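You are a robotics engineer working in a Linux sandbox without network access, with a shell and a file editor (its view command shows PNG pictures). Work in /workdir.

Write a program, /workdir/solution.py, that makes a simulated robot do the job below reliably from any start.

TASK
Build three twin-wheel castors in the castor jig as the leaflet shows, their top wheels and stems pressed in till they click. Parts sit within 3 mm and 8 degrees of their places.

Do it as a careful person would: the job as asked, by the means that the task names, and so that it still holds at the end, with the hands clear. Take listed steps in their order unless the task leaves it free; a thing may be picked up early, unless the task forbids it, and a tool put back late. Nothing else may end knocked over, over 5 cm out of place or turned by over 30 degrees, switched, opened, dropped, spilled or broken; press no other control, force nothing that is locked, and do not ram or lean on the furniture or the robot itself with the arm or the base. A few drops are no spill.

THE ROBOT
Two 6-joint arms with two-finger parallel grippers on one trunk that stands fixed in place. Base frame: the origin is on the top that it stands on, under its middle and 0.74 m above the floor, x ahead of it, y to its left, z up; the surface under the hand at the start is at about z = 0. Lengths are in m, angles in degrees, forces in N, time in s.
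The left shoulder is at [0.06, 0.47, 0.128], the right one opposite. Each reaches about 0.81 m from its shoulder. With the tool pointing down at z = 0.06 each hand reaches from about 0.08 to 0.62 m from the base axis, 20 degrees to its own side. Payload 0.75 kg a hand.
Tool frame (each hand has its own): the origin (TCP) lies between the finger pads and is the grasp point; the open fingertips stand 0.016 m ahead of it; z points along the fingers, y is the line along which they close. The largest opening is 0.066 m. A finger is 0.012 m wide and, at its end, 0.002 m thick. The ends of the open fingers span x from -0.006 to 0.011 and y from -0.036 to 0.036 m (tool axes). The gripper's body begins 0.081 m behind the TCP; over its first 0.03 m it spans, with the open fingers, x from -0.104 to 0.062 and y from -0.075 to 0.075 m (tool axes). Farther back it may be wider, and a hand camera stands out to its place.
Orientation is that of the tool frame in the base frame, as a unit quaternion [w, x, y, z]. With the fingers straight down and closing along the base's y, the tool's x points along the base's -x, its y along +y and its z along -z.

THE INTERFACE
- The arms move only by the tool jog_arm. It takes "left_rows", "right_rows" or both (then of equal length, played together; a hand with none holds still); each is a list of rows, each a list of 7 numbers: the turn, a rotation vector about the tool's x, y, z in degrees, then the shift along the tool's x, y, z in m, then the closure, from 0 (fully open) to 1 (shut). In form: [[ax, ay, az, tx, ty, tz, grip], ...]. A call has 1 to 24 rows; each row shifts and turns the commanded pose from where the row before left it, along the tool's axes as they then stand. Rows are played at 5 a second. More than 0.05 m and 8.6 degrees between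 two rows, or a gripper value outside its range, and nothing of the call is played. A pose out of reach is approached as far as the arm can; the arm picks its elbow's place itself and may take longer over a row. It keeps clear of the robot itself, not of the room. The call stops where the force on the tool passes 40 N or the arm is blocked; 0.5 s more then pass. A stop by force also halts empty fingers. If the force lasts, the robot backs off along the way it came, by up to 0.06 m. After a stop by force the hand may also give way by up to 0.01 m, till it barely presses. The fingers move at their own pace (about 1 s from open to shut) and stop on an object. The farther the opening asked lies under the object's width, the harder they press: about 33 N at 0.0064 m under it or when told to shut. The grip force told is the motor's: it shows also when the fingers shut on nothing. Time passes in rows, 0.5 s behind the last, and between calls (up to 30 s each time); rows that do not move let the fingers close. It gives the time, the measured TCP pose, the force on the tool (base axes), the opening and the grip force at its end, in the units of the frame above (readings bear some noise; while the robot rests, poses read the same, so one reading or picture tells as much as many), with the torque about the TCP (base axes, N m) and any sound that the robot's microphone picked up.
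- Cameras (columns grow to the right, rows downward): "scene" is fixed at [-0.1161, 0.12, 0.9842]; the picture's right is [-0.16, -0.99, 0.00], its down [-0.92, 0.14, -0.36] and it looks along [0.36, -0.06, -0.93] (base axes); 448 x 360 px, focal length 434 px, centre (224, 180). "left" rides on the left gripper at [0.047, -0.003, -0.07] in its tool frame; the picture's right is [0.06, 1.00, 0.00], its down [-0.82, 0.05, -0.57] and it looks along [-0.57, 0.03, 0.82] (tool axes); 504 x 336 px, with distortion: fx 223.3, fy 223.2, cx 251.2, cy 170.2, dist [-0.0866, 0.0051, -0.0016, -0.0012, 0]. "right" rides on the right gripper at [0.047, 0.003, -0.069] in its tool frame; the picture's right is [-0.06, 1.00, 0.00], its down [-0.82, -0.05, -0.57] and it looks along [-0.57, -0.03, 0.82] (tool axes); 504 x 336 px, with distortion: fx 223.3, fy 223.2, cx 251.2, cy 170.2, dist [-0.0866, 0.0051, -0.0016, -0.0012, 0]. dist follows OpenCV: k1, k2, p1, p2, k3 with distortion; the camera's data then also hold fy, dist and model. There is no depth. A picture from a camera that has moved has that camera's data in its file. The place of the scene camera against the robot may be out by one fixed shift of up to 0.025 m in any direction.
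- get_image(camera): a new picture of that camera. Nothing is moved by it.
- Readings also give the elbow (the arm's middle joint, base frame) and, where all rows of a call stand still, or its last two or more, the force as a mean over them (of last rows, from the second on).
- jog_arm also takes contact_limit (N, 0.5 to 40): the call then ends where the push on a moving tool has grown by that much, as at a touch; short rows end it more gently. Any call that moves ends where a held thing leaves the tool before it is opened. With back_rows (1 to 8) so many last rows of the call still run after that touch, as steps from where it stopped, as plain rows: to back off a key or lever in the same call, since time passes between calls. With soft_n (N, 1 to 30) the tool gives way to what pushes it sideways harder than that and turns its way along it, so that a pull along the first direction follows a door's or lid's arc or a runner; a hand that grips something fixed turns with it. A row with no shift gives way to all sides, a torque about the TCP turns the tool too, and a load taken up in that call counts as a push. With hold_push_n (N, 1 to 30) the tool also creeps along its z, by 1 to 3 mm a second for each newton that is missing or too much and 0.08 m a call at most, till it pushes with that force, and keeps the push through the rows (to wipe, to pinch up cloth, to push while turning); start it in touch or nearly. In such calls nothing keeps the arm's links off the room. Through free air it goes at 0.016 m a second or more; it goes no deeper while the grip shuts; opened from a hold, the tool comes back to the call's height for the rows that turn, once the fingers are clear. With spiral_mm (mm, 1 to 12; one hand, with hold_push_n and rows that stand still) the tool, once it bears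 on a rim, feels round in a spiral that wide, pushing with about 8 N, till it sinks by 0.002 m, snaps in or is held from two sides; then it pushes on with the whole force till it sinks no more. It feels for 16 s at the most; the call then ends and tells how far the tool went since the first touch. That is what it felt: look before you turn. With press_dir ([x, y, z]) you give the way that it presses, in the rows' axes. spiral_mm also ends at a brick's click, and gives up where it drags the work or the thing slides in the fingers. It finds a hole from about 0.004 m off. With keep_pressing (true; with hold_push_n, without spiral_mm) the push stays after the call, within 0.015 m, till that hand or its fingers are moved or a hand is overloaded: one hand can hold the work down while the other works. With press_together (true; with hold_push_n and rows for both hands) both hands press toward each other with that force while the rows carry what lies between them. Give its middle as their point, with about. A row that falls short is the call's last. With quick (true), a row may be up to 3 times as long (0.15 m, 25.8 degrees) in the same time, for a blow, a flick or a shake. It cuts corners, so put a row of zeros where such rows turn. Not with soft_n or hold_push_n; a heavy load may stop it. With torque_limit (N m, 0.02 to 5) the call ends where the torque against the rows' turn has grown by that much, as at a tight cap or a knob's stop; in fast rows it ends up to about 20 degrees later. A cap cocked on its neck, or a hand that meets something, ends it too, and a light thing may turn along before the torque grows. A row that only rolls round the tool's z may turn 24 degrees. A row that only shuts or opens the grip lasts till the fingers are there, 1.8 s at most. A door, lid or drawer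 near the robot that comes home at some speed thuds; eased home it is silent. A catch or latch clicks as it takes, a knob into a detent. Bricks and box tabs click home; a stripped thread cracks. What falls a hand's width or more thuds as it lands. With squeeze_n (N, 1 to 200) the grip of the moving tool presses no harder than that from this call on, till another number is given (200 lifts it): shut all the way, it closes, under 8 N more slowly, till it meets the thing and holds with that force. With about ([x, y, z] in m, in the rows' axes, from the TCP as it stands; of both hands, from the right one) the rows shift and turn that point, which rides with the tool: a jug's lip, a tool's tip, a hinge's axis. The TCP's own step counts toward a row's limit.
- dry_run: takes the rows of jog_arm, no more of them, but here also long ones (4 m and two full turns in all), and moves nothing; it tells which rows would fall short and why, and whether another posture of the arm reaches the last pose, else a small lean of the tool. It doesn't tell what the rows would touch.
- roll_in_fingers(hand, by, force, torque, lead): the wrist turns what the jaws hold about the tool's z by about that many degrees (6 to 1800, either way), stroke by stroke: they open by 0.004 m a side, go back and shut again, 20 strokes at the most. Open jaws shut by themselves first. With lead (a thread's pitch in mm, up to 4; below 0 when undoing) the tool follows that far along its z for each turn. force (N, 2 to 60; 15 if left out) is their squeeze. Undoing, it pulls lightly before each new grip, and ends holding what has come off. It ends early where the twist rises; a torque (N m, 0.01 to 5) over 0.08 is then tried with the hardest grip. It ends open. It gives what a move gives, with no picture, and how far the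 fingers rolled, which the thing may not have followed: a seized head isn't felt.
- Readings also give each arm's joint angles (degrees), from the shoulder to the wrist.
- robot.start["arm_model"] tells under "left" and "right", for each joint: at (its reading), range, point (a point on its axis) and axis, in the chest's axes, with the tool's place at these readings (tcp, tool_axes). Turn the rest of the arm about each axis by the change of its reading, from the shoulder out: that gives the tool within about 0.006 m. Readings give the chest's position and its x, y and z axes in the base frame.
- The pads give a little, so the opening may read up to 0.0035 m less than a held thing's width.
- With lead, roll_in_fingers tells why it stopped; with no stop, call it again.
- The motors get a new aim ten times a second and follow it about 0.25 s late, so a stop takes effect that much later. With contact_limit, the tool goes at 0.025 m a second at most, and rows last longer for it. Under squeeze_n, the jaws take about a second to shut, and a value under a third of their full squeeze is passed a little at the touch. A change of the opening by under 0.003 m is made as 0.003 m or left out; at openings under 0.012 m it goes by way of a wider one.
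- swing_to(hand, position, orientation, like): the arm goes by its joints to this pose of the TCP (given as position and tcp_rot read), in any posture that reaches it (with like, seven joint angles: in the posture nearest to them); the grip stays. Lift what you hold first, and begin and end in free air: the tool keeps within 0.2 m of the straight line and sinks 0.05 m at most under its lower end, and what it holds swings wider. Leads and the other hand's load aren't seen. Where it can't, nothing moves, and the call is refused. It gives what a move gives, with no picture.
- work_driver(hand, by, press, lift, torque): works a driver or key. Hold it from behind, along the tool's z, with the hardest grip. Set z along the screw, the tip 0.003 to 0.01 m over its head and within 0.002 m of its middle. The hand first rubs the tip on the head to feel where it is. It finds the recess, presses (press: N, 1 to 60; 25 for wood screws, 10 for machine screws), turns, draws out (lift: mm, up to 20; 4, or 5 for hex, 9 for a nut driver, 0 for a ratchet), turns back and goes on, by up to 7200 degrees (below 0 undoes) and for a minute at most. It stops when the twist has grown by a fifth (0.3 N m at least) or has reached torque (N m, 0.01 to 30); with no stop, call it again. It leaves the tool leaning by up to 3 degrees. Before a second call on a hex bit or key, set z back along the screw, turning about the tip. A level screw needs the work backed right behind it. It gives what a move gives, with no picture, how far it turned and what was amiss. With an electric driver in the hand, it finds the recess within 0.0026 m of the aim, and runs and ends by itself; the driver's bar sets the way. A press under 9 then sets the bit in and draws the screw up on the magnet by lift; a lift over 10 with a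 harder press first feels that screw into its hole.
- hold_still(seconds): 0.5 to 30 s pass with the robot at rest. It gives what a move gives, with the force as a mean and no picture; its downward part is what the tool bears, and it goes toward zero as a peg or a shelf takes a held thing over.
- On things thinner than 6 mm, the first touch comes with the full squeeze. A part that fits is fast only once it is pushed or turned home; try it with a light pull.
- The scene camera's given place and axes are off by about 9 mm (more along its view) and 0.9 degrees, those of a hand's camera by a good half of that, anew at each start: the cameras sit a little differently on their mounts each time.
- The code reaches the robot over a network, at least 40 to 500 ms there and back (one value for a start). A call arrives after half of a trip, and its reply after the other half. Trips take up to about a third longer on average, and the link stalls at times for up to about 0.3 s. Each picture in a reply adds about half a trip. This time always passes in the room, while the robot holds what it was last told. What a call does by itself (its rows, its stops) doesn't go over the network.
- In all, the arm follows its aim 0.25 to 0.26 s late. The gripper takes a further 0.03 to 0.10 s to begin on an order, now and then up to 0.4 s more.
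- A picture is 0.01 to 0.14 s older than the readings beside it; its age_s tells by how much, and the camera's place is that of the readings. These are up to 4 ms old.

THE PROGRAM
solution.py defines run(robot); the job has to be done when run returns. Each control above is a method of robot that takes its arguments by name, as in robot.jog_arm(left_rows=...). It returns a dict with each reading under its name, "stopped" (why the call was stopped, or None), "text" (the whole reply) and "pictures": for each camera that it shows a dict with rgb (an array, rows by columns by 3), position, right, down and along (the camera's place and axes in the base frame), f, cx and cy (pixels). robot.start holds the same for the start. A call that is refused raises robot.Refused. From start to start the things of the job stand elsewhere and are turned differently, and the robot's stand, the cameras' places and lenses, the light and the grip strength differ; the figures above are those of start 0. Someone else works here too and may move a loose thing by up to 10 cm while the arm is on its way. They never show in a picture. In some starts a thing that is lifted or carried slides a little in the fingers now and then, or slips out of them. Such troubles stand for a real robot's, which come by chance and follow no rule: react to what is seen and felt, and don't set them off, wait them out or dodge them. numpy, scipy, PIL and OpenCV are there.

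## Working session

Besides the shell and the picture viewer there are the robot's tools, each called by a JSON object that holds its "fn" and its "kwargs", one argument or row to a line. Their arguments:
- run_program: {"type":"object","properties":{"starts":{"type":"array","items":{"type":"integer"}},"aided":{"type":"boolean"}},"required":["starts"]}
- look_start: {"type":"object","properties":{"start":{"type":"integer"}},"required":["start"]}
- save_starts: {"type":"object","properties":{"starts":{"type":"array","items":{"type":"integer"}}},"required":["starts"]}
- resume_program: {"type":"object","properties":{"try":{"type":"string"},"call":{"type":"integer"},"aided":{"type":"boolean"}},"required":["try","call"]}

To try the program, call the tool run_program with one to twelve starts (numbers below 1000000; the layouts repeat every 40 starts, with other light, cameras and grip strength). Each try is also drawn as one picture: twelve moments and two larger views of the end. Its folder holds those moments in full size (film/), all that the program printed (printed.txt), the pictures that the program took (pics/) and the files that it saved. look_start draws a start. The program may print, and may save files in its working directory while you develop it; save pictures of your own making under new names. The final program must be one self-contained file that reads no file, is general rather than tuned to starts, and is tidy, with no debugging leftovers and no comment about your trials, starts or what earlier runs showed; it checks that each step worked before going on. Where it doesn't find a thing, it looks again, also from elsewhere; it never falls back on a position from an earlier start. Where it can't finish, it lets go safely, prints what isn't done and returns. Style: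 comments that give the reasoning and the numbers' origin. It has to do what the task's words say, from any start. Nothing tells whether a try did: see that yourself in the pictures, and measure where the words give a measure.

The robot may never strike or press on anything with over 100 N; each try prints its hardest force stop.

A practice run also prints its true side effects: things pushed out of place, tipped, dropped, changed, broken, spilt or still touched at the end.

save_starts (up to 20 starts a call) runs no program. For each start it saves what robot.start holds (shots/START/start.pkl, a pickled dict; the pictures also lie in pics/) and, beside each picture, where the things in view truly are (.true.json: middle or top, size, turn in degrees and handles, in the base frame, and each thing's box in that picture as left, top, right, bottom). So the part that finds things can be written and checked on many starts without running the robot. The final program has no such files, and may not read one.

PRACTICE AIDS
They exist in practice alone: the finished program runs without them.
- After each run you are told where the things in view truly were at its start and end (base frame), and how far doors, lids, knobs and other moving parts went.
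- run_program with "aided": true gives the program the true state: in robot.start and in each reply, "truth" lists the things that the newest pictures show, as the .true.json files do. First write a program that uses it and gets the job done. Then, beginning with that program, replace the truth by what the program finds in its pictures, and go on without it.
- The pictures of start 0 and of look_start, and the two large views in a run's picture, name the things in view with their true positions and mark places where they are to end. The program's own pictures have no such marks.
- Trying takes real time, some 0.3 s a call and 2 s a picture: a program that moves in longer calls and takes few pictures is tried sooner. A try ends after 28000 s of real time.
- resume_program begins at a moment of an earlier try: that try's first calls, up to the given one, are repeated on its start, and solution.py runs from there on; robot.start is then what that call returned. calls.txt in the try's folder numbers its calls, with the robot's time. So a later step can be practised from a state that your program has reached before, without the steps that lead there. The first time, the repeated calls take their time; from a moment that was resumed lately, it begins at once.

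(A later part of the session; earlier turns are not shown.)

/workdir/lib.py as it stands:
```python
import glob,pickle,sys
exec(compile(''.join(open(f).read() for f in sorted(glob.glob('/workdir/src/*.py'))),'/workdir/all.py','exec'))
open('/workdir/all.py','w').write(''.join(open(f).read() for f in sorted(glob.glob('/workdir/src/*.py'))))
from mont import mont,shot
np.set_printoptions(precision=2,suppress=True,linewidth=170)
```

```bash
cd /workdir && cat src/d_view.py src/e_filter.py src/f_kinematics.py
```

```text
# ---------------------------------------------------------------------------------------------
# Pictures
# ---------------------------------------------------------------------------------------------

def widened(mask, pixels):
    """A mask grown by so many pixels, or shrunk if they are negative."""
    disc = cv2.getStructuringElement(cv2.MORPH_ELLIPSE, (2 * abs(pixels) + 1,) * 2)
    return (cv2.dilate if pixels > 0 else cv2.erode)(mask.astype(np.uint8), disc) > 0


def centroid(mask):
    moments = cv2.moments(mask.astype(np.uint8))
    return np.array([moments["m10"], moments["m01"]]) / max(moments["m00"], 1)


class View:
    """A picture with its lens. Points are given in the camera's frame (right, down, along)."""

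    def __init__(self, picture):
        self.size = np.array(picture["rgb"].shape[1::-1])
        self.focal = np.array([picture["f"], picture["fy"]])
        self.centre = np.array([picture["cx"], picture["cy"]])
        self.distortion = np.array(picture["dist"], float)
        self.rgb = self.balanced(np.asarray(picture["rgb"], np.float32))
        red, green, blue = cv2.GaussianBlur(self.rgb, (0, 0), .6).transpose(2, 0, 1)
        self.materials = np.select([blue > 1.4 * red + 10, (blue < .38 * red) & (red > 45),
                                    (blue > .75 * red) & (green < 88), blue > .78 * red, red < 40],
                                   [BLUE, BRASS, DARK, PALE, DARK], WOOD).astype(np.uint8)

    @staticmethod
    def balanced(rgb):
        """Takes out the light's and the camera's cast by bringing the table's wood to one colour."""
        sample = rgb[::3, ::3].reshape(-1, 3)
        red, _, blue = sample.T
        wood = sample[(blue < .75 * red) & (blue > .3 * red) & (red > 60)]
        return rgb * np.float32([160, 126, 93] / np.median(wood, axis=0)) if len(wood) > 100 else rgb

    def pixels(self, points):
        k1, k2, p1, p2, k3 = self.distortion
        flat = points[..., :2] / np.maximum(points[..., 2:], 1e-4)
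        x, y = flat[..., 0], flat[..., 1]
        r2 = np.minimum(x * x + y * y, 4)  # beyond the picture's corners the polynomial means nothing
        radial = 1 + r2 * (k1 + r2 * (k2 + r2 * k3))
        skew = np.stack([2 * p1 * x * y + p2 * (r2 + 2 * x * x), p1 * (r2 + 2 * y * y) + 2 * p2 * x * y], -1)
        return (flat * radial[..., None] + skew * (r2 < 4)[..., None]) * self.focal + self.centre

    def rays(self, pixels):
        rays = np.concatenate([(pixels - self.centre) / self.focal, np.ones_like(pixels[..., :1])], -1)
        for _ in range(12):
            rays[..., :2] += (pixels - self.pixels(rays)) / self.focal
        return rays

    def contains(self, pixels, margin):
        return ((pixels > margin) & (pixels < self.size - 1 - margin)).all(-1)

    def silhouette(self, shape, placed, grow=0):
        """The pixels that a shape covers when it stands at `placed`, widened by `grow` pixels."""
        mask = np.zeros(self.materials.shape, np.uint8)
        for corners in shape.corners:
            corners = apply(placed, corners)
            corners = corners[corners[:, 2] > .003]
            if len(corners) > 2:  # straight edges bend in the picture, so each is drawn in pieces
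                hull = corners[cv2.convexHull(np.float32(corners[:, :2] / corners[:, 2:]), returnPoints=False)[:, 0]]
                pieces = np.linspace(hull, np.roll(hull, -1, axis=0), 8, endpoint=False, axis=1).reshape(-1, 3)
                cv2.fillPoly(mask, [np.int32(self.pixels(pieces).clip(-4000, 4000) * 16)], 1, shift=4)
        return widened(mask, grow)

    def colours(self, pixels):
        pixels = pixels.astype(np.float32)
        return cv2.remap(self.rgb, pixels[..., 0], pixels[..., 1], cv2.INTER_LINEAR, borderMode=cv2.BORDER_REPLICATE)

    def find_edges(self, pixels, normals, kinds, reach):
        """How far along each normal the nearest strong edge of its kind lies (px), and its strength."""
        steps = np.arange(-reach - 2.5, reach + 2.6, .5)
        across = pixels[:, None] + steps[:, None] * normals[:, None]
        along = normals[:, None, ::-1] * [1, -1]
        red, green, blue = sum(self.colours(across + side * along) for side in (-1, 0, 1)).transpose(2, 0, 1) / 3
        # For each material a mix of colours that is near zero on it, lit or shaded, and rises on all that may lie behind it.
        mixes = [red - .5 * blue, blue - .25 * red, .6 * abs(red - .9 * blue) + .4 * green, 1.5 * (red - blue), green]
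        slope = gaussian_filter1d(np.choose(kinds[:, None], mixes), 1.3, axis=1, order=1) * 2
        slope[kinds == EITHER] = abs(slope[kinds == EITHER])
        before, here, after, steps = slope[:, 4:-6], slope[:, 5:-5], slope[:, 6:-4], steps[5:-5]
        score = here * (here >= before) * (here > after) * np.exp(-.7 * (steps / reach) ** 2)
        best = np.arange(len(pixels)), score.argmax(1)
        bend = np.minimum(before[best] - 2 * here[best] + after[best], -1e-6)
        offset = steps[best[1]] + np.clip(.25 * (before[best] - after[best]) / bend, -.5, .5)
        return offset, np.where(score[best] > 0, here[best], 0)


class Fit:
    """Lays a shape's edges on those in a picture, from a guessed pose with a known covariance.

    `blockers` are (shape, pose) of what may hide it. Edges under the height `doubtful_below` count only
    against wood, for on steel they run into their own mirror image. Afterwards `support` is the share
    of the outline that has an edge under it, `length` how much outline could be seen (px), and
    `information` and `pull` are the normal equations for the change of the guess.
    """

    def __init__(self, view, shape, guess, covariance, blockers, start=None, doubtful_below=-np.inf):
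        self.view, self.shape, self.blockers, self.doubtful_below = view, shape, blockers, doubtful_below
        self.placed = guess if start is None else start
        self.change = change_between(guess, self.placed)
        self.support = self.length = self.surprise = self.detail = 0
        reach, fine_rounds = None, 0
        while fine_rounds < 3:
            pixels, normals, kinds, slopes, lengths = self.edges(fine=reach is not None and reach < 4)
            if len(pixels) < 6:
                self.support = self.length = 0
                return
            if reach is None:
                reach = np.clip(2.5 * np.sqrt(np.percentile(((slopes @ covariance) * slopes).sum(1), 90)), 2.5, 25)
            offsets, strengths = view.find_edges(pixels, normals, kinds, reach)
            sure = kinds != EITHER
            # Points nearer together than 4 px tell the same; an edge under 7 grey levels a pixel may be grain.
            weights = np.minimum(1, lengths / 4) * strengths ** 2 / (strengths ** 2 + 7 ** 2) * np.where(sure, 1, .3)
            self.weigh(slopes, offsets, weights / (1 + (offsets * 3.5 / reach) ** 2), sure)
            solved = np.linalg.solve(np.eye(6) + self.information @ covariance, self.pull)
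            self.change = covariance @ solved
            self.placed, self.surprise = changed(guess, self.change), self.change @ solved
            self.length = lengths[sure].sum()
            met = abs(offsets) < 1 + .25 * MM * np.linalg.norm(slopes[:, :3], axis=1)
            self.support = lengths[sure & met & (strengths > 3)].sum() / (self.length + 1e-9)
            self.detail = strengths[~sure & met].sum() / (np.count_nonzero(~sure) + 1)
            reach = max(2, .6 * reach)
            fine_rounds += reach == 2

    def edges(self, fine):
        """The edge points in sight: pixel, outward normal, kind, motion along the normal with the pose, length."""
        rotation = self.placed[:3, :3]
        points, tangents, outward, kinds, lengths = self.shape.edges_seen_from(inverse(self.placed)[:3, 3])
        seen = apply(self.placed, points)
        keep = np.flatnonzero((kinds >= 0) & (fine | (kinds != EITHER)) & (seen[:, 2] > .01)
                              & self.view.contains(self.view.pixels(seen), 4))
        for shape, placed, margin in [(self.shape, self.placed, -.2 * MM)] + [(*b, 1.2 * MM) for b in self.blockers]:
            back = inverse(placed)
            keep = keep[~shape.hides(back[:3, 3], apply(back, seen[keep]), margin)]
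        pixels = self.view.pixels(seen[keep])
        motion = np.stack([(self.view.pixels(seen[keep] + 1e-6 * axis) - pixels) / 1e-6 for axis in rotation.T], -1)
        along, out = (np.einsum("nij,nj->ni", motion, vectors[keep]) for vectors in (tangents, outward))
        normals = unit(along[:, ::-1] * [1, -1])
        normals *= np.sign((normals * out).sum(1))[:, None]
        slopes = np.einsum("ni,nij->nj", normals, motion)
        columns, rows = np.rint(pixels + 4 * normals).astype(int).T
        clear = (points[keep, 2] > self.doubtful_below) | (self.view.materials[rows, columns] == WOOD)
        return [column[clear] for column in (pixels, normals, kinds[keep], np.c_[slopes, np.cross(points[keep], slopes)],
                                             np.linalg.norm(along, axis=1) * lengths[keep])]

    def weigh(self, slopes, offsets, weights, sure):
        """Neighbouring points err alike, so all count as 30 at the most. Blur and an error of size move
        the whole outline in or out; that is a seventh unknown, which is eliminated here."""
        scale = np.linalg.norm(slopes[:, :3], axis=1)  # px per m
        weights = weights / (1 + weights.sum() / 30) / (.3 ** 2 + (.1 * MM * scale) ** 2)
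        rows = np.c_[slopes, offsets + slopes @ self.change, sure]
        normal = rows.T @ (rows * weights[:, None])
        normal[7, 7] += 1 / (.25 ** 2 + (.08 * MM * scale.mean()) ** 2)
        normal -= np.outer(normal[7], normal[7]) / normal[7, 7]
        self.information, self.pull = normal[:6, :6], normal[:6, 6]


# ---------------------------------------------------------------------------------------------
# One Kalman filter holds all that is unknown: the errors of both arms and the poses of the things.
# ---------------------------------------------------------------------------------------------

def spread(shift_mm, turn_degrees):
    """The six standard deviations of a pose."""
    return np.r_[np.broadcast_to(shift_mm, 3) * MM, np.broadcast_to(turn_degrees, 3) * DEG]


def covariance_of(deviations, axes=np.eye(3)):
    """The covariance of a pose whose deviations are given along other axes (the columns of `axes`)."""
    factor = np.kron(np.eye(2), axes) * deviations
    return factor @ factor.T


class Unknown:
    """A vector or a pose, with its rows in the filter's covariance."""

    def __init__(self, value, rows):
        self.value, self.rows = value, rows
        self.block = np.ix_(rows, rows)

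    def moved(self, change):
        return changed(self.value, change) if self.value.ndim == 2 else self.value + change


class Filter:
    def __init__(self):
        self.unknowns = []
        self.covariance = np.zeros((0, 0))

    def add(self, value, covariance):
        unknown = Unknown(np.array(value, float), len(self.covariance) + np.arange(len(covariance)))
        self.unknowns.append(unknown)
        self.covariance = np.pad(self.covariance, (0, len(covariance)))
        self.loosen(unknown, covariance)
        return unknown

    def loosen(self, unknown, covariance):
        self.covariance[unknown.block] += covariance

    def fade(self, unknown, kept, covariance):
        """Forgets all but a share of an unknown whose mean is zero and whose covariance is given."""
        unknown.value = unknown.value * kept
        self.covariance[unknown.rows] *= kept
        self.covariance[:, unknown.rows] *= kept
        self.loosen(unknown, covariance * (1 - kept ** 2))

    def linearised(self, function, unknowns):
        """A pose that depends on some unknowns, and its Jacobian."""
        value, jacobian = function(), np.zeros((6, len(self.covariance)))
        for unknown in unknowns:
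            kept = unknown.value
            for row, step in zip(unknown.rows, np.eye(len(unknown.rows)) * 1e-6):
                unknown.value = unknown.moved(step)
                jacobian[:, row] = change_between(value, function()) / 1e-6
                unknown.value = kept
        return value, jacobian

    def redefine(self, unknown, function, unknowns):
        unknown.value, jacobian = self.linearised(function, unknowns)
        self.covariance[unknown.rows] = jacobian @ self.covariance
        self.covariance[:, unknown.rows] = self.covariance @ jacobian.T

    def update(self, jacobian, information, pull):
        cross = self.covariance @ jacobian.T
        gain = cross @ np.linalg.inv(np.eye(6) + information @ jacobian @ cross)
        change = gain @ pull
        for unknown in self.unknowns:
            unknown.value = unknown.moved(change[unknown.rows])
        left = self.covariance - gain @ information @ cross.T
        # A twentieth of each correction stays in doubt, for what the linearisation has missed.
        self.covariance = (left + left.T) / 2 + np.diag((change / 20) ** 2)


# ---------------------------------------------------------------------------------------------
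# An arm: waist, shoulder, elbow, forearm roll, wrist pitch and wrist roll, all zero when it is
# stretched along x. The sizes and ranges are those of robot.start["arm_model"].
# ---------------------------------------------------------------------------------------------

LINKS = np.array([.3059, .3, .1997])
JOINT_RANGE = np.array([[-150, -170, 20, -70, 22, -160], [150, -13, 150, 70, 120, 160]]) * DEG  # with a margin
DOWN = np.diag([-1., 1, -1])
TIPS = np.array([3.2, 0, 16]) * MM  # midway between the fingertips, in the tool's axes
FULL_OPENING = .066


def chain(joints, links=LINKS):
    """The elbow's and the wrist's place and the tool's pose, from the shoulder."""
    upper = turn(Z * joints[0]) @ turn(Y * joints[1])
    fore = upper @ turn(Y * joints[2])
    tool = fore @ turn(X * joints[3]) @ turn(Y * (joints[4] + np.pi / 2)) @ turn(Z * joints[5])
    elbow = links[0] * upper[:, 0]
    wrist = elbow + links[1] * fore[:, 0]
    return elbow, wrist, pose(wrist + links[2] * tool[:, 2], tool)


def solve_chain(tool, links=LINKS):
    """The joints, elbow up, for a pose given from the shoulder; NaN where it is out of reach."""
    wrist = tool[:3, 3] - links[2] * tool[:3, 2]
    span = np.linalg.norm(wrist)
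    bend = (span ** 2 - links[0] ** 2 - links[1] ** 2) / (2 * links[0] * links[1])
    if abs(bend) > 1:
        return np.full(6, np.nan)
    waist, elbow = heading(wrist), np.arccos(bend)
    shoulder = -np.arcsin(wrist[2] / span) - np.arctan2(links[1] * np.sin(elbow), links[0] + links[1] * bend)
    hand = (turn(Z * waist) @ turn(Y * (shoulder + elbow))).T @ tool[:3, :3]
    return np.array([waist, shoulder, elbow, np.arctan2(hand[1, 2], -hand[2, 2]),
                     np.arccos(np.clip(hand[0, 2], -1, 1)), np.arctan2(hand[0, 1], -hand[0, 0])])


def weight_levers(joints):
    """How hard the arm's own weight turns each joint, about 1 where the limb behind it is level."""
    fore = joints[1] + joints[2]
    hand_out = np.cos(fore) * np.cos(joints[4]) - np.sin(fore) * np.cos(joints[3]) * np.sin(joints[4])
    hand_aside = np.sin(joints[3]) * np.sin(joints[4])
    return np.array([0, np.cos(joints[1]) + .5 * np.cos(fore) + .15 * hand_out, np.cos(fore) + .3 * hand_out,
                     -hand_aside * np.cos(fore), hand_out, 0])


class ArmModel:
    """Where an arm's fingers and camera truly are, given what its motors read."""

    WOBBLE = covariance_of(spread(.4, .12))  # what the errors below leave unexplained; it changes with the posture

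    def __init__(self, side, belief):
        self.side, self.belief = side, belief
        self.sign = 1 if side == "left" else -1
        self.shoulder = np.array([.06, .47 * self.sign, .128])
        self.joints, self.opening, self.finger_looks, self.calibrated = np.zeros(6), FULL_OPENING, 0, False
        self.offsets = belief.add(np.zeros(6), np.diag(np.array([1, 1, 1, 3, 3, 3]) * DEG) ** 2)
        self.sag = belief.add(np.zeros(6), np.eye(6) * (.5 * DEG) ** 2)
        self.links = belief.add(LINKS, np.eye(3) * (.7 * MM) ** 2)
        self.base = belief.add(pose(self.shoulder), covariance_of(spread(3, .2)))
        self.hand = belief.add(pose(), covariance_of(spread(.6, .4)))
        self.wobble = belief.add(np.zeros(6), self.WOBBLE)
        axes = turn(-Z * 3.44 * DEG * self.sign) @ turn(-Y * 35.1 * DEG) @ turn(Z * 90 * DEG)  # as the task gives them
        self.mount = belief.add(pose([.047, -.003 * self.sign, -.07], axes), covariance_of(spread([4, 4, 8], .7)))
        self.unknowns = [self.offsets, self.sag, self.links, self.base, self.hand, self.wobble, self.mount]

    def read(self, reply):
        w, *vector = reply[self.side + "_tcp_rot"]
        self.reading = pose(reply[self.side + "_position"], Rotation.from_quat([*vector, w]).as_matrix())
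        self.opening = reply[self.side + "_grip_width"]
        joints = solve_chain(shifted(self.reading, -self.shoulder))
        if np.isfinite(joints).all():
            self.belief.fade(self.wobble, np.exp(-np.linalg.norm(joints - self.joints)), self.WOBBLE)
            self.joints = joints

    def tool(self, joints=None):
        joints = self.joints if joints is None else joints
        true_joints = joints + self.offsets.value + self.sag.value * weight_levers(joints)
        return changed(self.base.value @ chain(true_joints, self.links.value)[2] @ self.hand.value, self.wobble.value)

    def camera(self):
        return self.tool() @ self.mount.value

    def joints_for(self, tool):
        """What the motors read when the tool truly has this pose; NaN where it is out of reach."""
        flange = inverse(self.base.value) @ tool @ inverse(changed(self.hand.value, self.wobble.value))
        joints = unbent = solve_chain(flange, self.links.value) - self.offsets.value
        for _ in range(2):
            joints = unbent - self.sag.value * weight_levers(joints)
        return joints

    def reaches(self, tool):
        joints = self.joints_for(tool)
        return bool((joints > JOINT_RANGE[0]).all() and (joints < JOINT_RANGE[1]).all())

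    def finger(self, side):
        """A finger's pose in the camera's frame."""
        return inverse(self.mount.value) @ pose(Y * side * self.opening / 2)
```

```bash
cd /workdir && cat src/g_world.py
```

```text
# ---------------------------------------------------------------------------------------------
# What stands where
# ---------------------------------------------------------------------------------------------

CELL = 3 * MM
TABLE_GRID = np.stack(np.meshgrid(np.arange(-.15, .8, CELL), np.arange(-.75, .75, CELL), [5 * MM], indexing="ij"), -1)[:, :, 0]


class Thing:
    """`local` is its pose on its `carrier`: the table (None), an ArmModel or another Thing."""

    def __init__(self, kind, local):
        self.kind, self.local, self.carrier = kind, local, None
        self.evidence = 0  # that a wheel has a pin, or that a stem points the way it is taken to

    def pose(self):
        if self.carrier is None:
            return self.local.value
        return (self.carrier.pose() if isinstance(self.carrier, Thing) else self.carrier.tool()) @ self.local.value

    def middle(self):
        return apply(self.pose(), self.kind.middle)

    @property
    def unknowns(self):
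        return [self.local] + (self.carrier.unknowns if self.carrier else [])

    @property
    def loose(self):
        return self.carrier is None and bool(self.kind.rests)

    def slack(self):
        """How it may have moved unnoticed: between two flat fingers, on the table, or by its play in the jig."""
        if isinstance(self.carrier, ArmModel):
            return covariance_of(spread([3, .3, 3], [1, 6, 2]), self.local.value[:3, :3].T)
        return on_table(self.pose(), 3, 8) if self.loose else on_table(self.pose(), 1, 2)


def on_table(frame, shift_mm, turn_degrees):
    """The covariance of a pose that may only slide and turn on the table."""
    return covariance_of(spread([shift_mm, shift_mm, .15], [.15, .15, turn_degrees]), frame[:3, :3].T)


def best_match(paleness, pale_boxes, wood_boxes):
    """Where a pattern of pale and wooden boxes (x0, x1, y0, y1 in mm) fits the table's map best.

    The score is 2 for a perfect match and 0 on an even ground. Jig and leaflet face the robot, more or less.
    """
    half = 80
    cells = np.stack(np.meshgrid(*[np.arange(-half, half + 1) * CELL / MM] * 2, [0], indexing="ij"), -1)[:, :, 0]
    matches = []
    for angle in np.arange(-30, 31, 3) * DEG:
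        x, y, _ = np.moveaxis(cells @ turn(Z * angle), -1, 0)
        pattern = 0
        for sign, boxes in ((1, pale_boxes), (-1, wood_boxes)):
            for x0, x1, y0, y1 in boxes:
                inside = (x > x0) & (x < x1) & (y > y0) & (y < y1)
                pattern = pattern + sign * inside / inside.sum() / len(boxes)
        scores = cv2.filter2D(paleness, -1, np.float32(pattern), borderType=cv2.BORDER_CONSTANT)
        cell = np.unravel_index(scores.argmax(), scores.shape)
        matches.append((scores[cell], pose(TABLE_GRID[cell] * [1, 1, 0], turn(Z * angle))))
    return max(matches, key=lambda match: match[0])


class World:
    def __init__(self):
        self.belief = Filter()
        self.things = []
        self.jig = self.leaflet = None
        self.furniture = robot_furniture()
        self.lost_at = []  # where parts have gone missing
        self.paleness = np.zeros(TABLE_GRID.shape[:2], np.float32)  # 1 pale, -1 wood, 0 other or not seen yet

    def add(self, kind, frame, covariance):
        self.things.append(Thing(kind, self.belief.add(frame, covariance)))
        return self.things[-1]

    def loose(self, kind):
        return [thing for thing in self.things if thing.kind is kind and thing.loose]

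    def lose(self, thing):
        if thing in self.things:
            self.things.remove(thing)
            self.lost_at.append(thing.middle())

    def hand_to(self, thing, carrier, covariance):
        """From now on the thing rides with another carrier; the change may have moved it by `covariance`."""
        anchor = Thing(None, Unknown(pose(), []))
        anchor.carrier = carrier
        self.belief.redefine(thing.local, lambda: inverse(anchor.pose()) @ thing.pose(), thing.unknowns + anchor.unknowns)
        self.belief.loosen(thing.local, covariance)
        thing.carrier = carrier

    def square_in_fingers(self, thing, meant):
        """Shutting fingers bring a part to their middle and lay its sides flat on their own."""
        def offset():
            local = thing.local.value
            return pose(local[:3, 3] - meant[:3, 3], local[:3, :3] @ meant[:3, :3].T)

        self.belief.loosen(thing.local, covariance_of(spread([0, 2, 0], [3, 0, 3]), thing.local.value[:3, :3].T))
        value, jacobian = self.belief.linearised(offset, [thing.local])
        information = np.diag(1 / spread([np.inf, .3, np.inf], [.7, np.inf, 1.5]) ** 2)
        self.belief.update(jacobian, information, information @ change_between(value, pose()))

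    def seat(self, thing, carrier, local, covariance):
        self.belief.redefine(thing.local, lambda: local, [])
        self.belief.loosen(thing.local, covariance)
        thing.carrier = carrier


class Look:
    """One picture from a hand's camera, worked into the world. `measured` lists the things it has shown."""

    def __init__(self, world, arm, picture):
        self.world, self.belief, self.arm, self.view = world, world.belief, arm, View(picture)
        if arm.opening > FULL_OPENING - .3 * MM and arm.finger_looks < 4:
            self.measure_fingers()
        self.fingers = [(kind.shape, arm.finger(side)) for side, kind in FINGERS.items()]
        self.behind_fingers = np.any([self.view.silhouette(*finger, 2) for finger in self.fingers], axis=0)
        self.measured = []

    def take_in(self):
        for thing in list(self.world.things):
            if thing not in self.measured:
                self.follow(thing)
        paleness = self.table_map(self.behind_fingers | self.view.silhouette(JIG.shape, self.placed(self.world.jig), 2))
        self.world.paleness = np.where(paleness != 0, paleness, self.world.paleness)
        if self.world.leaflet is None:
            self.find_leaflet()
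        self.discover()

    def placed(self, thing):
        return inverse(self.arm.camera()) @ thing.pose()

    def blockers(self, kind, placed, itself=None):
        """The fingers, and the things that lie in about the same direction as one that stands at `placed`."""
        def cone(other_kind, other_placed):
            middle = apply(other_placed, other_kind.middle)
            ratio = other_kind.radius / np.linalg.norm(middle)
            return unit(middle), np.arcsin(ratio) if ratio < 1 else np.pi

        found, back, (axis, width) = list(self.fingers), inverse(self.arm.camera()), cone(kind, placed)
        for other in self.world.things:
            other_placed = back @ other.pose()
            other_axis, other_width = cone(other.kind, other_placed)
            if other is not itself and np.arccos(np.clip(axis @ other_axis, -1, 1)) < width + other_width + .05:
                found.append((other.kind.shape, other_placed))
        return found

    def fit(self, thing, slack=0, start=None):
        guess, jacobian = self.belief.linearised(lambda: self.placed(thing), set(thing.unknowns + self.arm.unknowns))
        covariance = jacobian @ self.belief.covariance @ jacobian.T + slack
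        doubtful = 13 * MM if thing.carrier and thing.kind is not STEM else -np.inf  # the upper rims lie just above this
        return Fit(self.view, thing.kind.shape, guess, covariance, self.blockers(thing.kind, guess, thing), start, doubtful), jacobian

    def accept(self, thing, fit, jacobian):
        trust = .02 if thing.kind is LEAFLET else 1  # its shape is only roughly known
        self.belief.update(jacobian, trust * fit.information, trust * fit.pull)
        self.measured.append(thing)
        if thing.loose and thing.kind.colour == BLUE:
            thing.evidence += self.pin_evidence(fit.placed)
            thing.kind = AXLE_WHEEL if thing.evidence > 0 else SNAP_WHEEL
        if thing.loose and thing.kind is STEM:
            self.check_direction(thing, fit)

    def check_direction(self, stem, fit):
        """A stem's outline is much the same either way round, but its collar is off the middle."""
        about = pose(rotation=turn(X * np.pi))
        other = Fit(self.view, STEM.shape, fit.placed @ about, on_table(stem.pose(), 1, 2), fit.blockers)
        stem.evidence += (fit.detail - other.detail) / fit.placed[2, 3] ** 2
        if stem.evidence < 0:
            self.belief.redefine(stem.local, lambda: stem.local.value @ about, [stem.local])
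            stem.evidence *= -1

    def follow(self, thing):
        """Measures a known thing. If it isn't quite where it was, it may have slid; if bare wood shows, it's gone."""
        if thing.kind.rests and not self.view.contains(self.view.pixels(apply(self.placed(thing), thing.kind.middle)), 0):
            return
        fit, jacobian = self.fit(thing)
        if fit.length < 15:
            return
        if thing.kind.rests and (fit.support < .8 or fit.surprise > 20):
            slack = thing.slack()
            second, _ = self.fit(thing, slack)
            if second.support > .7 and (second.support > fit.support + .1 or fit.surprise > 20):
                self.belief.loosen(thing.local, slack)
                fit = second
        if fit.support > .55 and fit.surprise < 40:
            self.accept(thing, fit, jacobian)
        elif thing.loose and self.share(WOOD, thing.kind, self.placed(thing)) > .75:
            self.world.lose(thing)

    def share(self, material, kind, placed):
        """How much of a thing's silhouette shows a material."""
        covered = self.view.materials[self.view.silhouette(kind.shape, placed)]
        return (covered == material).sum() / (len(covered) + 5)

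    def pin_evidence(self, placed):
        """Above zero where a steel pin's top shows over a wheel's middle, below where the background does."""
        spokes = Shape.spokes(12)
        pixels = self.view.pixels(apply(placed, np.stack([spokes * 1.7 * MM, spokes * 8 * MM]) + Z * (PIN_TOP - MM)))
        if not self.view.contains(pixels, 0).all():
            return 0
        columns, rows = np.rint(pixels).astype(int).transpose(2, 0, 1)
        top, around = np.isin(self.view.materials[rows, columns], (PALE, DARK)).mean(1)
        return (top - .3) / placed[2, 3] ** 2 if around < .5 and not self.behind_fingers[rows, columns].any() else 0

    def table_map(self, left_out):
        seen = apply(inverse(self.arm.camera()), TABLE_GRID)
        pixels = np.float32(self.view.pixels(seen))
        paleness = np.float32(self.view.materials == PALE) - (self.view.materials == WOOD)
        paleness = cv2.remap(paleness * ~left_out, pixels[..., 0], pixels[..., 1], cv2.INTER_NEAREST)
        return paleness * ((seen[..., 2] > .02) & (np.linalg.norm(seen, axis=2) < 2.2 * self.arm.camera()[2, 3]))

    def measure_fingers(self):
        """The fingers' edges tell how the camera sits on its mount."""
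        self.arm.finger_looks += 1
        for side, kind in FINGERS.items():
            guess, jacobian = self.belief.linearised(lambda: self.arm.finger(side), [self.arm.mount])
            fit = Fit(self.view, kind.shape, guess, jacobian @ self.belief.covariance @ jacobian.T, [])
            if fit.support > .6:
                self.belief.update(jacobian, fit.information, fit.pull)

    def find_jig(self):
        """Finds the plate without trusting the arm's readings, which may be off by several degrees."""
        score, frame = best_match(self.table_map(self.behind_fingers), [(-47, 37, -135, 135)],
                                  [(-75, -55, -140, 140), (45, 65, -140, 140), (-50, 40, -170, -148), (-50, 40, 148, 170)])
        if score < 1.1:
            return False
        jig = self.world.jig or Thing(JIG, self.belief.add(frame, covariance_of(spread([50, 50, 0], [0, 0, 10]))))
        fit, jacobian = self.fit(jig, start=inverse(self.arm.camera()) @ frame)
        if fit.support < .75:
            return False
        if self.world.jig is None:
            self.world.jig = jig
            self.world.things.insert(0, jig)
        self.accept(jig, fit, jacobian)
        return True

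    def find_leaflet(self):
        score, frame = best_match(self.world.paleness, [(5, 40, -200, 200)],
                                  [(-35, -8, -200, 200), (0, 30, -275, -230), (0, 30, 230, 275)])
        if score > 1.35:
            leaflet = Thing(LEAFLET, self.belief.add(frame, on_table(frame, 15, 4) + covariance_of(spread(1, [.2, 1, 0]))))
            fit, jacobian = self.fit(leaflet)
            if fit.support > .7 and fit.length > 80:
                self.world.leaflet = leaflet
                self.world.things.append(leaflet)
                self.accept(leaflet, fit, jacobian)

    def discover(self):
        """Tries the parts' shapes on each patch of colour that no known thing accounts for."""
        explained = self.behind_fingers.copy()
        for thing in self.world.things:
            if thing is not self.world.jig:
                explained |= self.view.silhouette(thing.kind.shape, self.placed(thing), 2)
        for kind in (SNAP_WHEEL, BUSH, YOKE, STEM):
            count, labels, stats, _ = cv2.connectedComponentsWithStats(np.uint8((self.view.materials == kind.colour) & ~explained))
            for label in range(1, count):
                if stats[label, cv2.CC_STAT_AREA] > 25:
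                    self.try_patch(kind, labels == label, explained)

    def try_patch(self, kind, patch, explained):
        if kind is not YOKE:
            patch = cv2.fillConvexPoly(np.uint8(patch), cv2.convexHull(cv2.findNonZero(np.uint8(patch))), 1) > 0
        border = widened(patch, 4) & ~widened(patch, 1)
        if (self.view.materials[border] == WOOD).mean() < .45:  # as with the pictures in the leaflet
            return
        camera = self.arm.camera()

        def under(mask, height):
            ray = camera[:3, :3] @ self.view.rays(centroid(mask))
            return camera[:3, 3] + ray * (height - camera[2, 3]) / min(ray[2], -.05)

        def outline(frame):
            return self.view.silhouette(kind.shape, inverse(camera) @ frame)

        def overlap(frame):
            shown = outline(frame)
            return (shown & patch).sum() / (shown | patch).sum()

        guesses = []
        for rest in kind.rests:
            height = apply(rest, kind.middle)[2]
            place = under(patch, height)
            if np.linalg.norm(place - camera[:3, 3]) > 1.9 * camera[2, 3] or self.world.furniture.distances(place[None]) < -3 * MM:
                continue
            for angle in [0] if kind.symmetric and abs(rest[2, 2]) > .99 else np.arange(0, 360, 15) * DEG:
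                frame = pose(rotation=turn(Z * angle)) @ rest
                frame = shifted(frame, place - apply(frame, kind.middle))
                shown = outline(frame)
                if not .3 < patch.sum() / (shown.sum() + 1) < 2:
                    break
                guesses.append(shifted(frame, place - under(shown, height)))
        trials = []
        for frame in sorted(guesses, key=overlap)[-3:]:
            guess = inverse(camera) @ frame
            fit = Fit(self.view, kind.shape, guess, on_table(frame, 3, 8) + covariance_of(spread(.5, .3)), self.blockers(kind, guess))
            found = camera @ fit.placed
            if fit.support > .7 and fit.length > 20 and overlap(found) > .45:
                trials.append((fit.support + overlap(found), frame, fit.placed))
        if trials:
            _, frame, placed = max(trials, key=lambda trial: trial[0])
            thing = self.world.add(kind, frame, on_table(frame, 6, 15))
            self.accept(thing, *self.fit(thing, start=placed))
```

```bash
cd /workdir && cat src/i_planner.py; cat devtail.py; cat e9.py; cat e6.py; cat ed.py
```

```text
# ---------------------------------------------------------------------------------------------
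# Choosing the hand, the grasp and the way
# ---------------------------------------------------------------------------------------------

CARRY_HEIGHT = .08  # of a part's foot or of empty fingertips; a finished castor stands 59 mm high
LEANS = np.array([0, 10, 18, 25, 32, -12]) * DEG
ALL_ROUND = np.arange(0, 360, 15) * DEG
RELAY_COST, NO_WAY = 4, 1000


class Grasp:
    """The tool's pose in a part's frame. It holds as well after any of `spins` about the part's z."""

    def __init__(self, tool, width, spins, cost):
        self.tool, self.width, self.spins, self.cost = tool, width * MM, spins, cost
        self.opening = min(FULL_OPENING, self.width + 12 * MM)

    def on(self, part, spin):
        return part @ pose(rotation=turn(Z * spin)) @ self.tool


def upright_grasps(tips, width, yaws=(0,), spins=ALL_ROUND, leans=LEANS):
    return [Grasp(hand_pose(np.array(tips) * MM, yaw, lean), width, spins, abs(lean) * 2 + 10 * lean ** 2)
            for yaw in yaws for lean in leans]


GRASPS = {
    AXLE_WHEEL: upright_grasps((0, 0, 22), 8),  # by the pin, so that the fingers stay clear of the nest's ring
    BUSH: upright_grasps((0, 0, 5.5), 14),
    YOKE: upright_grasps((-2, -.2, 5), 55, yaws=(0, np.pi), spins=[0], leans=LEANS[[0, 1, 2, 5]]),
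    SNAP_WHEEL: upright_grasps((0, 0, 5), 50),
    # By the collar, for the rack leaves no room behind it, and 4 mm past the axis.
    STEM: [Grasp(inverse(IN_RACK) @ hand_pose(np.array([-.5, 0, 17.4]) * MM, yaw), 16, np.arange(-28, 29, 4) * DEG, cost)
           for yaw, cost in ((0, 0), (np.pi, 1))],
}


def grasp_of(held):
    """The grasp as it truly is."""
    like = GRASPS[held.kind][0]
    return Grasp(inverse(held.local.value), like.width / MM, like.spins, 0)


def hand_points(opening):
    """Points on the hand's skin in the tool's axes, and the room (m) that each wants around it."""
    half, points = opening / MM / 2, []
    for behind in (0, 4, 9, 15, 22, 30, 40, 52, 65):
        for x, y, side in itertools.product(np.linspace(-1.8 - .353 * behind, 8.2 + .21 * behind, 3 + behind // 15),
                                            (.1 * behind, 2.5 + .42 * behind), (-1, 1)):
            points.append((x, side * (half + y), 16 - behind))
    points += itertools.product((0, 22), (-half - 38, -half - 20, half + 20, half + 38), (-27, -50))  # the fingers' slides
    points += itertools.product((30, 47, 64), (-20, 0, 20), (-65,))                                   # the camera
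    points += itertools.product(np.linspace(-104, 62, 8), np.linspace(-75, 75, 7), (-81, -125))       # the body
    points += [(*spoke[:2] * 55, z) for spoke in Shape.spokes(10) for z in (-160, -200, -240)]        # the wrist
    points = np.array(points) * MM
    return points, .06 * (TIPS[2] - points[:, 2])


class Planner:
    def __init__(self, world, arms):
        self.world, self.arms = world, arms

    def clearance(self, tools, opening, ignore=(), held=None):
        """The least room (m) that the hand and what it holds have in any of these poses."""
        points, wanted = hand_points(opening)
        if held:
            load = apply(held.local.value, held.kind.corners)
            points, wanted = np.vstack([points, load]), np.r_[wanted, np.zeros(len(load))]
        points, wanted = np.vstack([apply(tool, points) for tool in tools]), np.tile(wanted, len(tools))
        room = [(points[:, 2] - wanted).min() * 4, (self.world.furniture.distances(points) - wanted).min()]
        for thing in self.world.things:
            near = np.linalg.norm(points - thing.middle(), axis=1) < thing.kind.radius + .04
            if thing is not held and thing not in ignore and near.any():
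                distances = thing.kind.shape.distances(apply(inverse(thing.pose()), points[near]))
                room.append((distances - wanted[near]).min() - (8 * MM if thing.kind is LEAFLET else 0))
        return min(room)

    def best_spin(self, arm, grasp, part, ignore=()):
        """The cost and the spin of the best way to have a grasp on a part at this pose, coming from above."""
        options = []
        for spin in grasp.spins:
            tool = grasp.on(part, spin)
            raised = shifted(tool, Z * max(.02, CARRY_HEIGHT - part[2, 3]))
            if arm.reaches(raised) and arm.reaches(tool):
                joints = arm.joints_for(tool)
                stretch = max(0, 55 * DEG - joints[2])  # a stretched arm has the most friction
                options.append((6 * stretch ** 2 + .25 * joints[5] ** 2 + 3 * (1 + tool[2, 2]), spin, tool, raised))
        best = np.inf, None
        for cost, spin, tool, raised in sorted(options, key=lambda option: option[0]):
            if cost > best[0]:
                break
            room = self.clearance([tool, shifted(tool, Z * .015), raised], grasp.opening, ignore)
            cost += 4 * max(0, 1 - room / (9 * MM)) ** 2
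            if room > MM and cost < best[0]:
                best = cost, spin
        return best

    def route(self, arm, target):
        """The corners of the lowest way to a pose, up, across and down, that has room and is within reach."""
        start, routes = arm.tool(), []
        hub = np.array([.2, .2 * arm.sign, 0])  # between the leaflet, the mast and the arm's own foot
        for height, by_hub in itertools.product((0, .1, .125, .17, .24, .33), (False, True)):
            corners = [shifted(tool, Z * max(0, height - tool[2, 3])) for tool in (start, target)]
            if by_hub:
                corners.insert(1, pose(hub + Z * corners[0][2, 3], turn(-Z * arm.sign) @ DOWN))
            across = [tool for pair in zip(corners, corners[1:]) for tool in arm.line(*pair, .015)]
            if all(np.isfinite(arm.joints_for(tool)).all() for tool in corners + across):
                opening = max(arm.opening, FULL_OPENING * (1 - arm.closure))
                routes.append((self.clearance(across, opening, held=arm.held), corners + [target]))
                if routes[-1][0] > 12 * MM:
                    break
        return max(routes, key=lambda route: route[0])[1] if routes else [target]

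    def ways(self, kind, frame, ignore):
        """The cost of each hand and grasp for a part at a pose."""
        return {(arm, grasp): grasp.cost / 2 + self.best_spin(arm, grasp, frame, ignore)[0]
                for arm in self.arms for grasp in GRASPS[kind]}

    def choose(self, kind, castors):
        """The part to fetch next, its castor, the hand, the grasp, and whether that grasp gets it there.

        The parts are shared out among the castors so that as few as possible need setting down on the way.
        """
        things = self.world.loose(kind)
        placing = {castor: self.ways(kind, castor.goal(kind), castor.nearby(kind)) for castor in castors}
        plans = {}
        for thing in things:
            taking = self.ways(kind, thing.pose(), [thing])
            for castor, costs in placing.items():
                relay = RELAY_COST + min(costs.values())
                way = min(taking, key=lambda way: taking[way] + min(costs[way], relay))
                plans[thing, castor] = min(taking[way] + min(costs[way], relay), NO_WAY), thing, castor, *way, costs[way] <= relay
        count = min(len(things), len(castors))
        shares = [[plans[pair] for pair in zip(some_things, some_castors)] for some_things in itertools.permutations(things, count)
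                  for some_castors in itertools.combinations(castors, count)]
        cost, *plan = min(min(shares, key=lambda share: sum(plan[0] for plan in share)), key=lambda plan: plan[0])
        if cost >= NO_WAY:
            raise Setback(f"no {kind.name} can be taken where it lies")
        return plan

    def free_spots(self, kind):
        """Places on the table with room for a part and for the fingers around it."""
        spots = TABLE_GRID[::5, ::5][widened(self.world.paleness < 0, -3)[::5, ::5]]
        shapes = [(thing.kind.shape, thing.pose()) for thing in self.world.things if not isinstance(thing.carrier, Arm)]
        for shape, frame in shapes + [(self.world.furniture, pose())]:
            spots = spots[shape.distances(apply(inverse(frame), spots)) > kind.radius + 10 * MM]
        return spots * [1, 1, 0]

    def resting_place(self, arm, castor):
        """Where a hand is to set its part down so that it can then be taken to its castor."""
        kind, grasp = arm.held.kind, grasp_of(arm.held)
        onward = self.ways(kind, castor.goal(kind), castor.nearby(kind))
        taker = min(onward, key=onward.get)[0]
        spots = self.free_spots(kind)
        reach = np.max([abs(np.linalg.norm((spots - hand.shoulder)[:, :2], axis=1) - .35) for hand in (arm, taker)], axis=0)
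        best = np.inf, None
        for spot in spots[np.argsort(reach + .3 * np.linalg.norm(spots - [.25, 0, 0], axis=1))][:150]:
            for yaw in [0] if kind.symmetric else np.array([0, 35, -35]) * DEG:
                frame = pose(rotation=turn(Z * yaw))
                frame = shifted(frame, spot - apply(frame, kind.middle) * [1, 1, 0])
                cost = self.best_spin(arm, grasp, frame, [arm.held])[0]
                if cost < best[0]:
                    cost += min(way[1].cost / 2 + onward[way] + self.best_spin(*way, frame, [arm.held])[0]
                                for way in sorted(onward, key=onward.get)[:3]) - min(onward.values())
                    best = min(best, (cost, frame), key=lambda option: option[0])
            if best[0] < 1.2:
                break
        return best[1]


import pickle,time,copy
np.set_printoptions(precision=2,suppress=True,linewidth=170)
class Rec:
    def __init__(s,robot): s.r=robot;s.start=robot.start;s.Refused=robot.Refused;s.log=[('start',{},{k:v for k,v in robot.start.items() if k!='pictures'})]
    def __getattr__(s,name):
        if name.startswith('__'): raise AttributeError(name)
        def f(**k):
            r=getattr(s.r,name)(**k);q=dict(r)
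            if q.get('pictures'): q['pictures']={c:{**p,'rgb':cv2.imencode('.png',p['rgb'])[1]} for c,p in q['pictures'].items()}
            s.log.append((name,k,q));return r
        return f
    def __getstate__(s): return {}
    def __setstate__(s,d): pass
def run(robot):
    rec=Rec(robot)
    try: main(rec)
    except Exception:
        import traceback;print(traceback.format_exc(),'\n'*3000)
    finally: pickle.dump(rec.log,open('log.pkl','wb'))
import io,zlib
def _glob(): 
    g={k:v for k,v in globals().items() if isinstance(v,Kind) or (isinstance(v,type) and v.__module__==Kind.__module__)}
    for k,v in list(g.items()):
        if isinstance(v,Kind): g[k+'.shape']=v.shape
    return g
def dumps(o):
    ids={id(v):k for k,v in _glob().items()};f=io.BytesIO()
    class P(pickle.Pickler):
        def persistent_id(s,x): return ids.get(id(x))
    P(f).dump(o);return zlib.compress(f.getvalue(),1)
def loads(b):
    g=_glob()
    class U(pickle.Unpickler):
        def persistent_load(s,k): return g[k]
    return U(io.BytesIO(zlib.decompress(b))).load()
def checkpoint(job,name):
    n=len(job.arms[0].robot.log)-1;open('ck_%s.bin'%name,'wb').write(dumps(job));print('CHECKPOINT',name,'call',n+getattr(job,'base',0))
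def restore(robot,path,call=0):
    job=loads(open(path,'rb').read());job.base=call
    for a in job.arms: a.robot=robot
    return job
_look=Arm.look
def look(self,*a,**k):
    n=len(self.robot.log);open('look_%04d.bin'%n,'wb').write(dumps(self));lk=_look(self,*a,**k);lk.n=n;return lk
Arm.look=look
def mm(T1,T2): return change_between(T1,T2)/spread(1,1)

_st=Arm.steer
def steer(self,target,tol,point,push=np.zeros(3)):
    r=_st(self,target,tol,point,push)
    if VERBOSE: print('    steer',len(self.robot.log)-1,(-self.error(target,point)/spread(1,1)).round(1),''.join(str(i) for i in range(6) if r[i]!=0),'push',round(np.linalg.norm(push)),self.reply[self.side+'_wrist_force'],'z %.1f x %.1f'%(apply(self.tool(),point)[2]/MM,apply(self.tool(),point)[0]/MM),self.reply.get('heard',''))
    return r
Arm.steer=steer;VERBOSE=True
_look2=Arm.look
def look2(self,*a,**k):
    L=self.held.local.value.copy() if self.held else None
    lk=_look2(self,*a,**k)
    print('  look',lk.n,self.side,' '.join(t.kind.name[:2]+('*' if t.carrier else '') for t in lk.measured),('held %s %.1f'%((np.r_[(self.held.local.value-L)[:3,3],turn_vector(self.held.local.value[:3,:3]@L[:3,:3].T)]/spread(1,1)).round(1),self.opening/MM)) if self.held else '')
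    return lk
Arm.look=look2
_ch=Planner.choose
def choose(self,kind,castors):
    t0=time.process_time();p=_ch(self,kind,castors);print('== plan',kind.name,p[0].pose()[:2,3]/MM,p[1].name,p[2].side,GRASPS[kind].index(p[3]) if p[3] in GRASPS[kind] else '?',p[4],'%.1fs'%(time.process_time()-t0),'call',len(p[2].robot.log));return p
Planner.choose=choose
def main(robot):
    job=restore(robot,'/workdir/runs/017_start0/ck_press.bin',149);arm=job.arms[1];t=arm.held
    nose=apply(t.local.value,Z*.0206);tol=tolerance(STEM,.5,1,X)
    T=arm.tool();p=apply(T,nose);T=pose(p)@pose(rotation=turn(Y*3*DEG))@pose(-p)@T
    def go(F,b):
        d=(apply(arm.tool(),nose)-p)*[1,1,0]
        arm.steer(shifted(T,d+X*MM),tol,nose,(X-b*Z)*F);print('       off',mm(arm.reading,arm.command),(solve_chain(shifted(arm.command,-arm.shoulder))-arm.joints)/DEG);robot.get_image(camera='left')
    try:
        for F in (0,2,4): go(F,0)
        for F in np.arange(8,30,1.5):
            go(F,.27)
            if arm.reply.get('heard'): break
    except Setback as s: print('SETBACK',s)
    print('\n'*3000)
def main(robot):
    t0=time.time()
    job=Job(robot);job.begin();checkpoint(job,'begun')
    try:
      for kind in SEATS:
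        while kind not in job.castors[1].parts: job.add_part(kind,job.castors[1:2])
        checkpoint(job,kind.name[:3]);print('real',time.time()-t0,time.process_time())
    except Setback as s: print('SETBACK',s)
    print('\n'*3000)
def sub(p,a,b):
    p='/workdir/src/'+[f for f in __import__('os').listdir('/workdir/src') if f.startswith(p+'_')][0] if len(p)==1 else p
    s=open(p).read();assert a in s,(p,a);open(p,'w').write(s.replace(a,b,1))
```

```bash
cd /workdir && ls runs | tail -8; ls runs/015_start0 runs/015_start0/pics | head -50; cat viz.py; grep -v '^$' runs/016_start0/printed.txt | head -40
```

```text
012_start0
013_start0
014_start0
015_start0
016_start0
017_start0
018_start0
019_start0
runs/015_start0:
calls.txt
ck_fit.bin
film
film.png
log.pkl
look_0002.bin
look_0005.bin
look_0010.bin
look_0013.bin
look_0015.bin
look_0024.bin
look_0037.bin
pics
printed.txt
solution.py

runs/015_start0/pics:
146_right.json
146_right.png
148_right.json
148_right.png
152_right.json
152_right.png
157_right.json
157_right.png
161_right.json
161_right.png
163_right.json
163_right.png
173_right.json
173_right.png
176_right.json
176_right.png
178_right.json
178_right.png
180_right.json
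180_right.png
182_right.json
182_right.png
184_right.json
184_right.png
186_right.json
186_right.png
from lib import *
def draw(look,sc=2,rot=True):
    v=look.view;im=cv2.resize(np.clip(v.rgb,0,255).astype(np.uint8),None,fx=sc,fy=sc,interpolation=cv2.INTER_CUBIC)
    items=[(t.kind,look.placed(t),t) for t in look.world.things]+[(k,look.arm.finger(s),None) for s,k in FINGERS.items()]
    for k,P,t in items:
        f=Fit.__new__(Fit);f.doubtful_below=-1;f.view=v;f.shape=k.shape;f.placed=P;f.blockers=look.blockers(k,P,t) if t else []
        for u in f.edges(True)[0]: cv2.circle(im,tuple(((u+.5)*sc*16-8).astype(int)),14,(0,255,0) if t in look.measured else (255,255,0) if t is None else(255,0,0),-1,cv2.LINE_AA,4)
    for c in cv2.findContours(look.behind_fingers.astype(np.uint8),1,1)[0]: cv2.polylines(im,[(c*sc).astype(np.int32)],True,(255,0,255))
    return np.rot90(im,2).copy() if rot else im
def show(world):
    for t in world.things:
        P=t.pose();ax=P[:3,2] if t.kind is STEM else P[:3,0]
        print(' ',t.kind.name,(P[:3,3]/MM).round(1),round(heading(ax)/DEG,1),(np.sqrt(np.diag(world.belief.covariance)[t.local.rows])/spread(1,1)).round(2),round(t.evidence))
def showarm(a):
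    print(a.side,'off',a.offsets.value/DEG,'sag',a.sag.value[1:5]/DEG,'links',(a.links.value-LINKS)/MM,'\n base',change_between(pose(a.shoulder),a.base.value)/spread(1,1),'hand',change_between(pose(),a.hand.value)/spread(1,1),'mount',a.mount.value[:3,3]/MM)
def crop(look,kind,P,t=None,size=400,margin=1.25,dots=True,mat=False):
    v=look.view;c=apply(P,kind.middle);u=v.pixels(c);r=margin*kind.radius/c[2]*223;sc=size/2/r
    M=np.array([[sc,0,size/2-u[0]*sc],[0,sc,size/2-u[1]*sc]])
    src=np.array([[0,0,255],[255,200,0],[0,0,0],[255,255,255],[0,0,0],[150,100,50]],np.uint8)[v.materials] if mat else np.clip(v.rgb,0,255).astype(np.uint8)
    im=cv2.warpAffine(src,M,(size,size),flags=cv2.INTER_CUBIC)
    if dots:
        f=Fit.__new__(Fit);f.doubtful_below=-1;f.view=v;f.shape=kind.shape;f.placed=P;f.blockers=look.blockers(kind,P,t)
        px,n,k,_,_=f.edges(True)
        if len(px):
            o,s=v.find_edges(px,n,k,2)
            for p,oo,ss,kk in zip(px,o,s,k): cv2.circle(im,tuple(((p@M[:,:2].T+M[:,2])*16).astype(int)),14 if kk==EITHER else 24,(0,255,0) if abs(oo)<1 and ss>3 else (255,0,0),-1,cv2.LINE_AA,4)
    return np.rot90(im,2).copy()
import lib,io,zlib,os
def loads(b):
    class U(pickle.Unpickler):
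        def persistent_load(s,k):
            if k=='Rec': return type('Rec',(),{'__setstate__':lambda s,d:None})
            return getattr(lib,k[:-6]).shape if k.endswith('.shape') else getattr(lib,k)
    return U(io.BytesIO(zlib.decompress(b))).load()
_logs={}
def rundir(run): return run if '/' in run else sorted(glob.glob(f'/workdir/runs/{run}*'))[0]
def getlog(run):
    if run not in _logs: _logs[run]=pickle.load(open(rundir(run)+'/log.pkl','rb'))
    return _logs[run]
def picture(run,n):
    p=dict(list(getlog(run)[n][2]['pictures'].values())[0]);p['rgb']=cv2.imdecode(p['rgb'],1);return p
def looks(run): return [n for n,e in enumerate(getlog(run)) if e[0]=='get_image']
def relook(run,n,take=True):
    arm=loads(open(rundir(run)+'/look_%04d.bin'%n,'rb').read());lk=Look(arm.world,arm,picture(run,n))
    if take:
        arm.calibrated=arm.calibrated or lk.find_jig()
        if arm.calibrated: lk.take_in()
    return lk
def label(im,t): cv2.putText(im,str(t),(4,18),0,.6,(255,255,0),2);return im
def near(run,n,dots=True,box=(130,10,380,200),sc=2):
    lk=relook(run,n);x0,y0,x1,y1=box
    im=draw(lk,sc,False) if dots else cv2.resize(np.clip(lk.view.rgb,0,255).astype(np.uint8),None,fx=sc,fy=sc,interpolation=cv2.INTER_CUBIC)
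    return label(np.rot90(im[y0*sc:y1*sc,x0*sc:x1*sc],2).copy(),n)
def raw(run,n,box=(150,10,350,170),sc=2.5):
    x0,y0,x1,y1=box;im=np.clip(View(picture(run,n)).rgb*1.2,0,255).astype(np.uint8)[y0:y1,x0:x1]
    return label(np.rot90(cv2.resize(im,None,fx=sc,fy=sc,interpolation=cv2.INTER_CUBIC),2).copy(),n)
if __name__=='__main__':
    run=sys.argv[1];ims=[]
    for a in sys.argv[2:]:
        ims.append(raw(run,int(a[1:])) if a[0]=='c' else label(draw(relook(run,int(a[1:])),1),a) if a[0]=='f' else label(np.rot90(picture(run,int(a[1:]))['rgb'],2).copy(),a) if a[0]=='r' else near(run,abs(int(a)),a[0]!='-'))
    mont(ims,min(3,len(ims)),'/workdir/v/a.png')
  look 3 right ji le yo* to* bu st held [-0.  0.  0.  0. -0. -0.] 14.4
    steer 4 [ 1.8  0.1  0.8  0.9 -0.6 -0.4] 034 push 0 [-0.1, 0.7, -2.3] z 35.8 x 268.7 
    steer 5 [-0.8 -0.7  0.4  0.8  0.2 -0.7] 34 push 0 [-2.1, -4.2, -2.0] z 35.4 x 266.1 
    steer 6 [ 0.4 -0.3  0.6 -1.9 -0.6  0. ] 1234 push 0 [-4.7, -12.8, -1.1] z 35.6 x 272.0 
    steer 7 [-2.2  2.4  0.2 -0.8  0.2  0.2] 01345 push 0 [-7.3, -12.9, 1.0] z 35.3 x 275.3 
    steer 8 [-5.3  2.6  0.1 -0.8  0.2  0.6] 0134 push 0 [-5.5, -5.9, 2.2] z 35.2 x 275.6 
    steer 9 [-4.8  2.8 -1.1 -0.2 -0.1  0.5] 012345 push 1 [2.6, 13.8, -1.0] z 34.0 x 276.3 
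    steer 10 [ 2.7  0.  -0.8  0.1 -0.2 -0.1] 012345 push 3 [2.8, 14.2, -1.2] z 34.2 x 284.6 
    steer 13 [-0.8  2.1  1.2 -0.6 -0.5  0.1] 0345 push 0 [0.7, 1.1, 0.6] z 30.1 x 253.6 
    steer 14 [-0.4  0.6  0.9 -1.  -0.6  0.2] 134 push 0 [-1.4, -4.8, 1.7] z 29.9 x 253.9 
    steer 15 [-0.7  0.6 -0.3 -1.  -0.4  0. ] 0134 push 0 [-3.6, -5.9, 1.4] z 28.6 x 253.7 
  look 16 right ji le ax yo* to* bu 
shank 0.0096
Traceback (most recent call last):
  File "solution.py", line 1508, in run
    try: main(rec)
         ~~~~^^^^^
  File "solution.py", line 1575, in main
    try: job.fit(job.arms[1],job.castors[1])
         ~~~~~~~^^^^^^^^^^^^^^^^^^^^^^^^^^^^
  File "solution.py", line 1421, in fit
    if seat.press is not None and not self.press(arm, tool, way(), nose(), seat.press):
                                      ~~~~~~~~~~^^^^^^^^^^^^^^^^^^^^^^^^^^^^^^^^^^^^^^
  File "solution.py", line 1564, in press
    checkpoint(JOB,'press');tr(arm.robot,'left')
    ~~~~~~~~~~^^^^^^^^^^^^^
  File "solution.py", line 1529, in checkpoint
    n=len(job.arms[0].robot.log)-1;open('ck_%s.bin'%name,'wb').write(dumps(job));print('CHECKPOINT',name,'call',n+getattr(job,'base',0))
                                                                     ~~~~~^^^^^
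  File "solution.py", line 1522, in dumps
    P(f).dump(o);return zlib.compress(f.getvalue(),1)
    ~~~~~~~~~^^^
AttributeError: Can't get local object 'main.<locals>.<lambda>'
```

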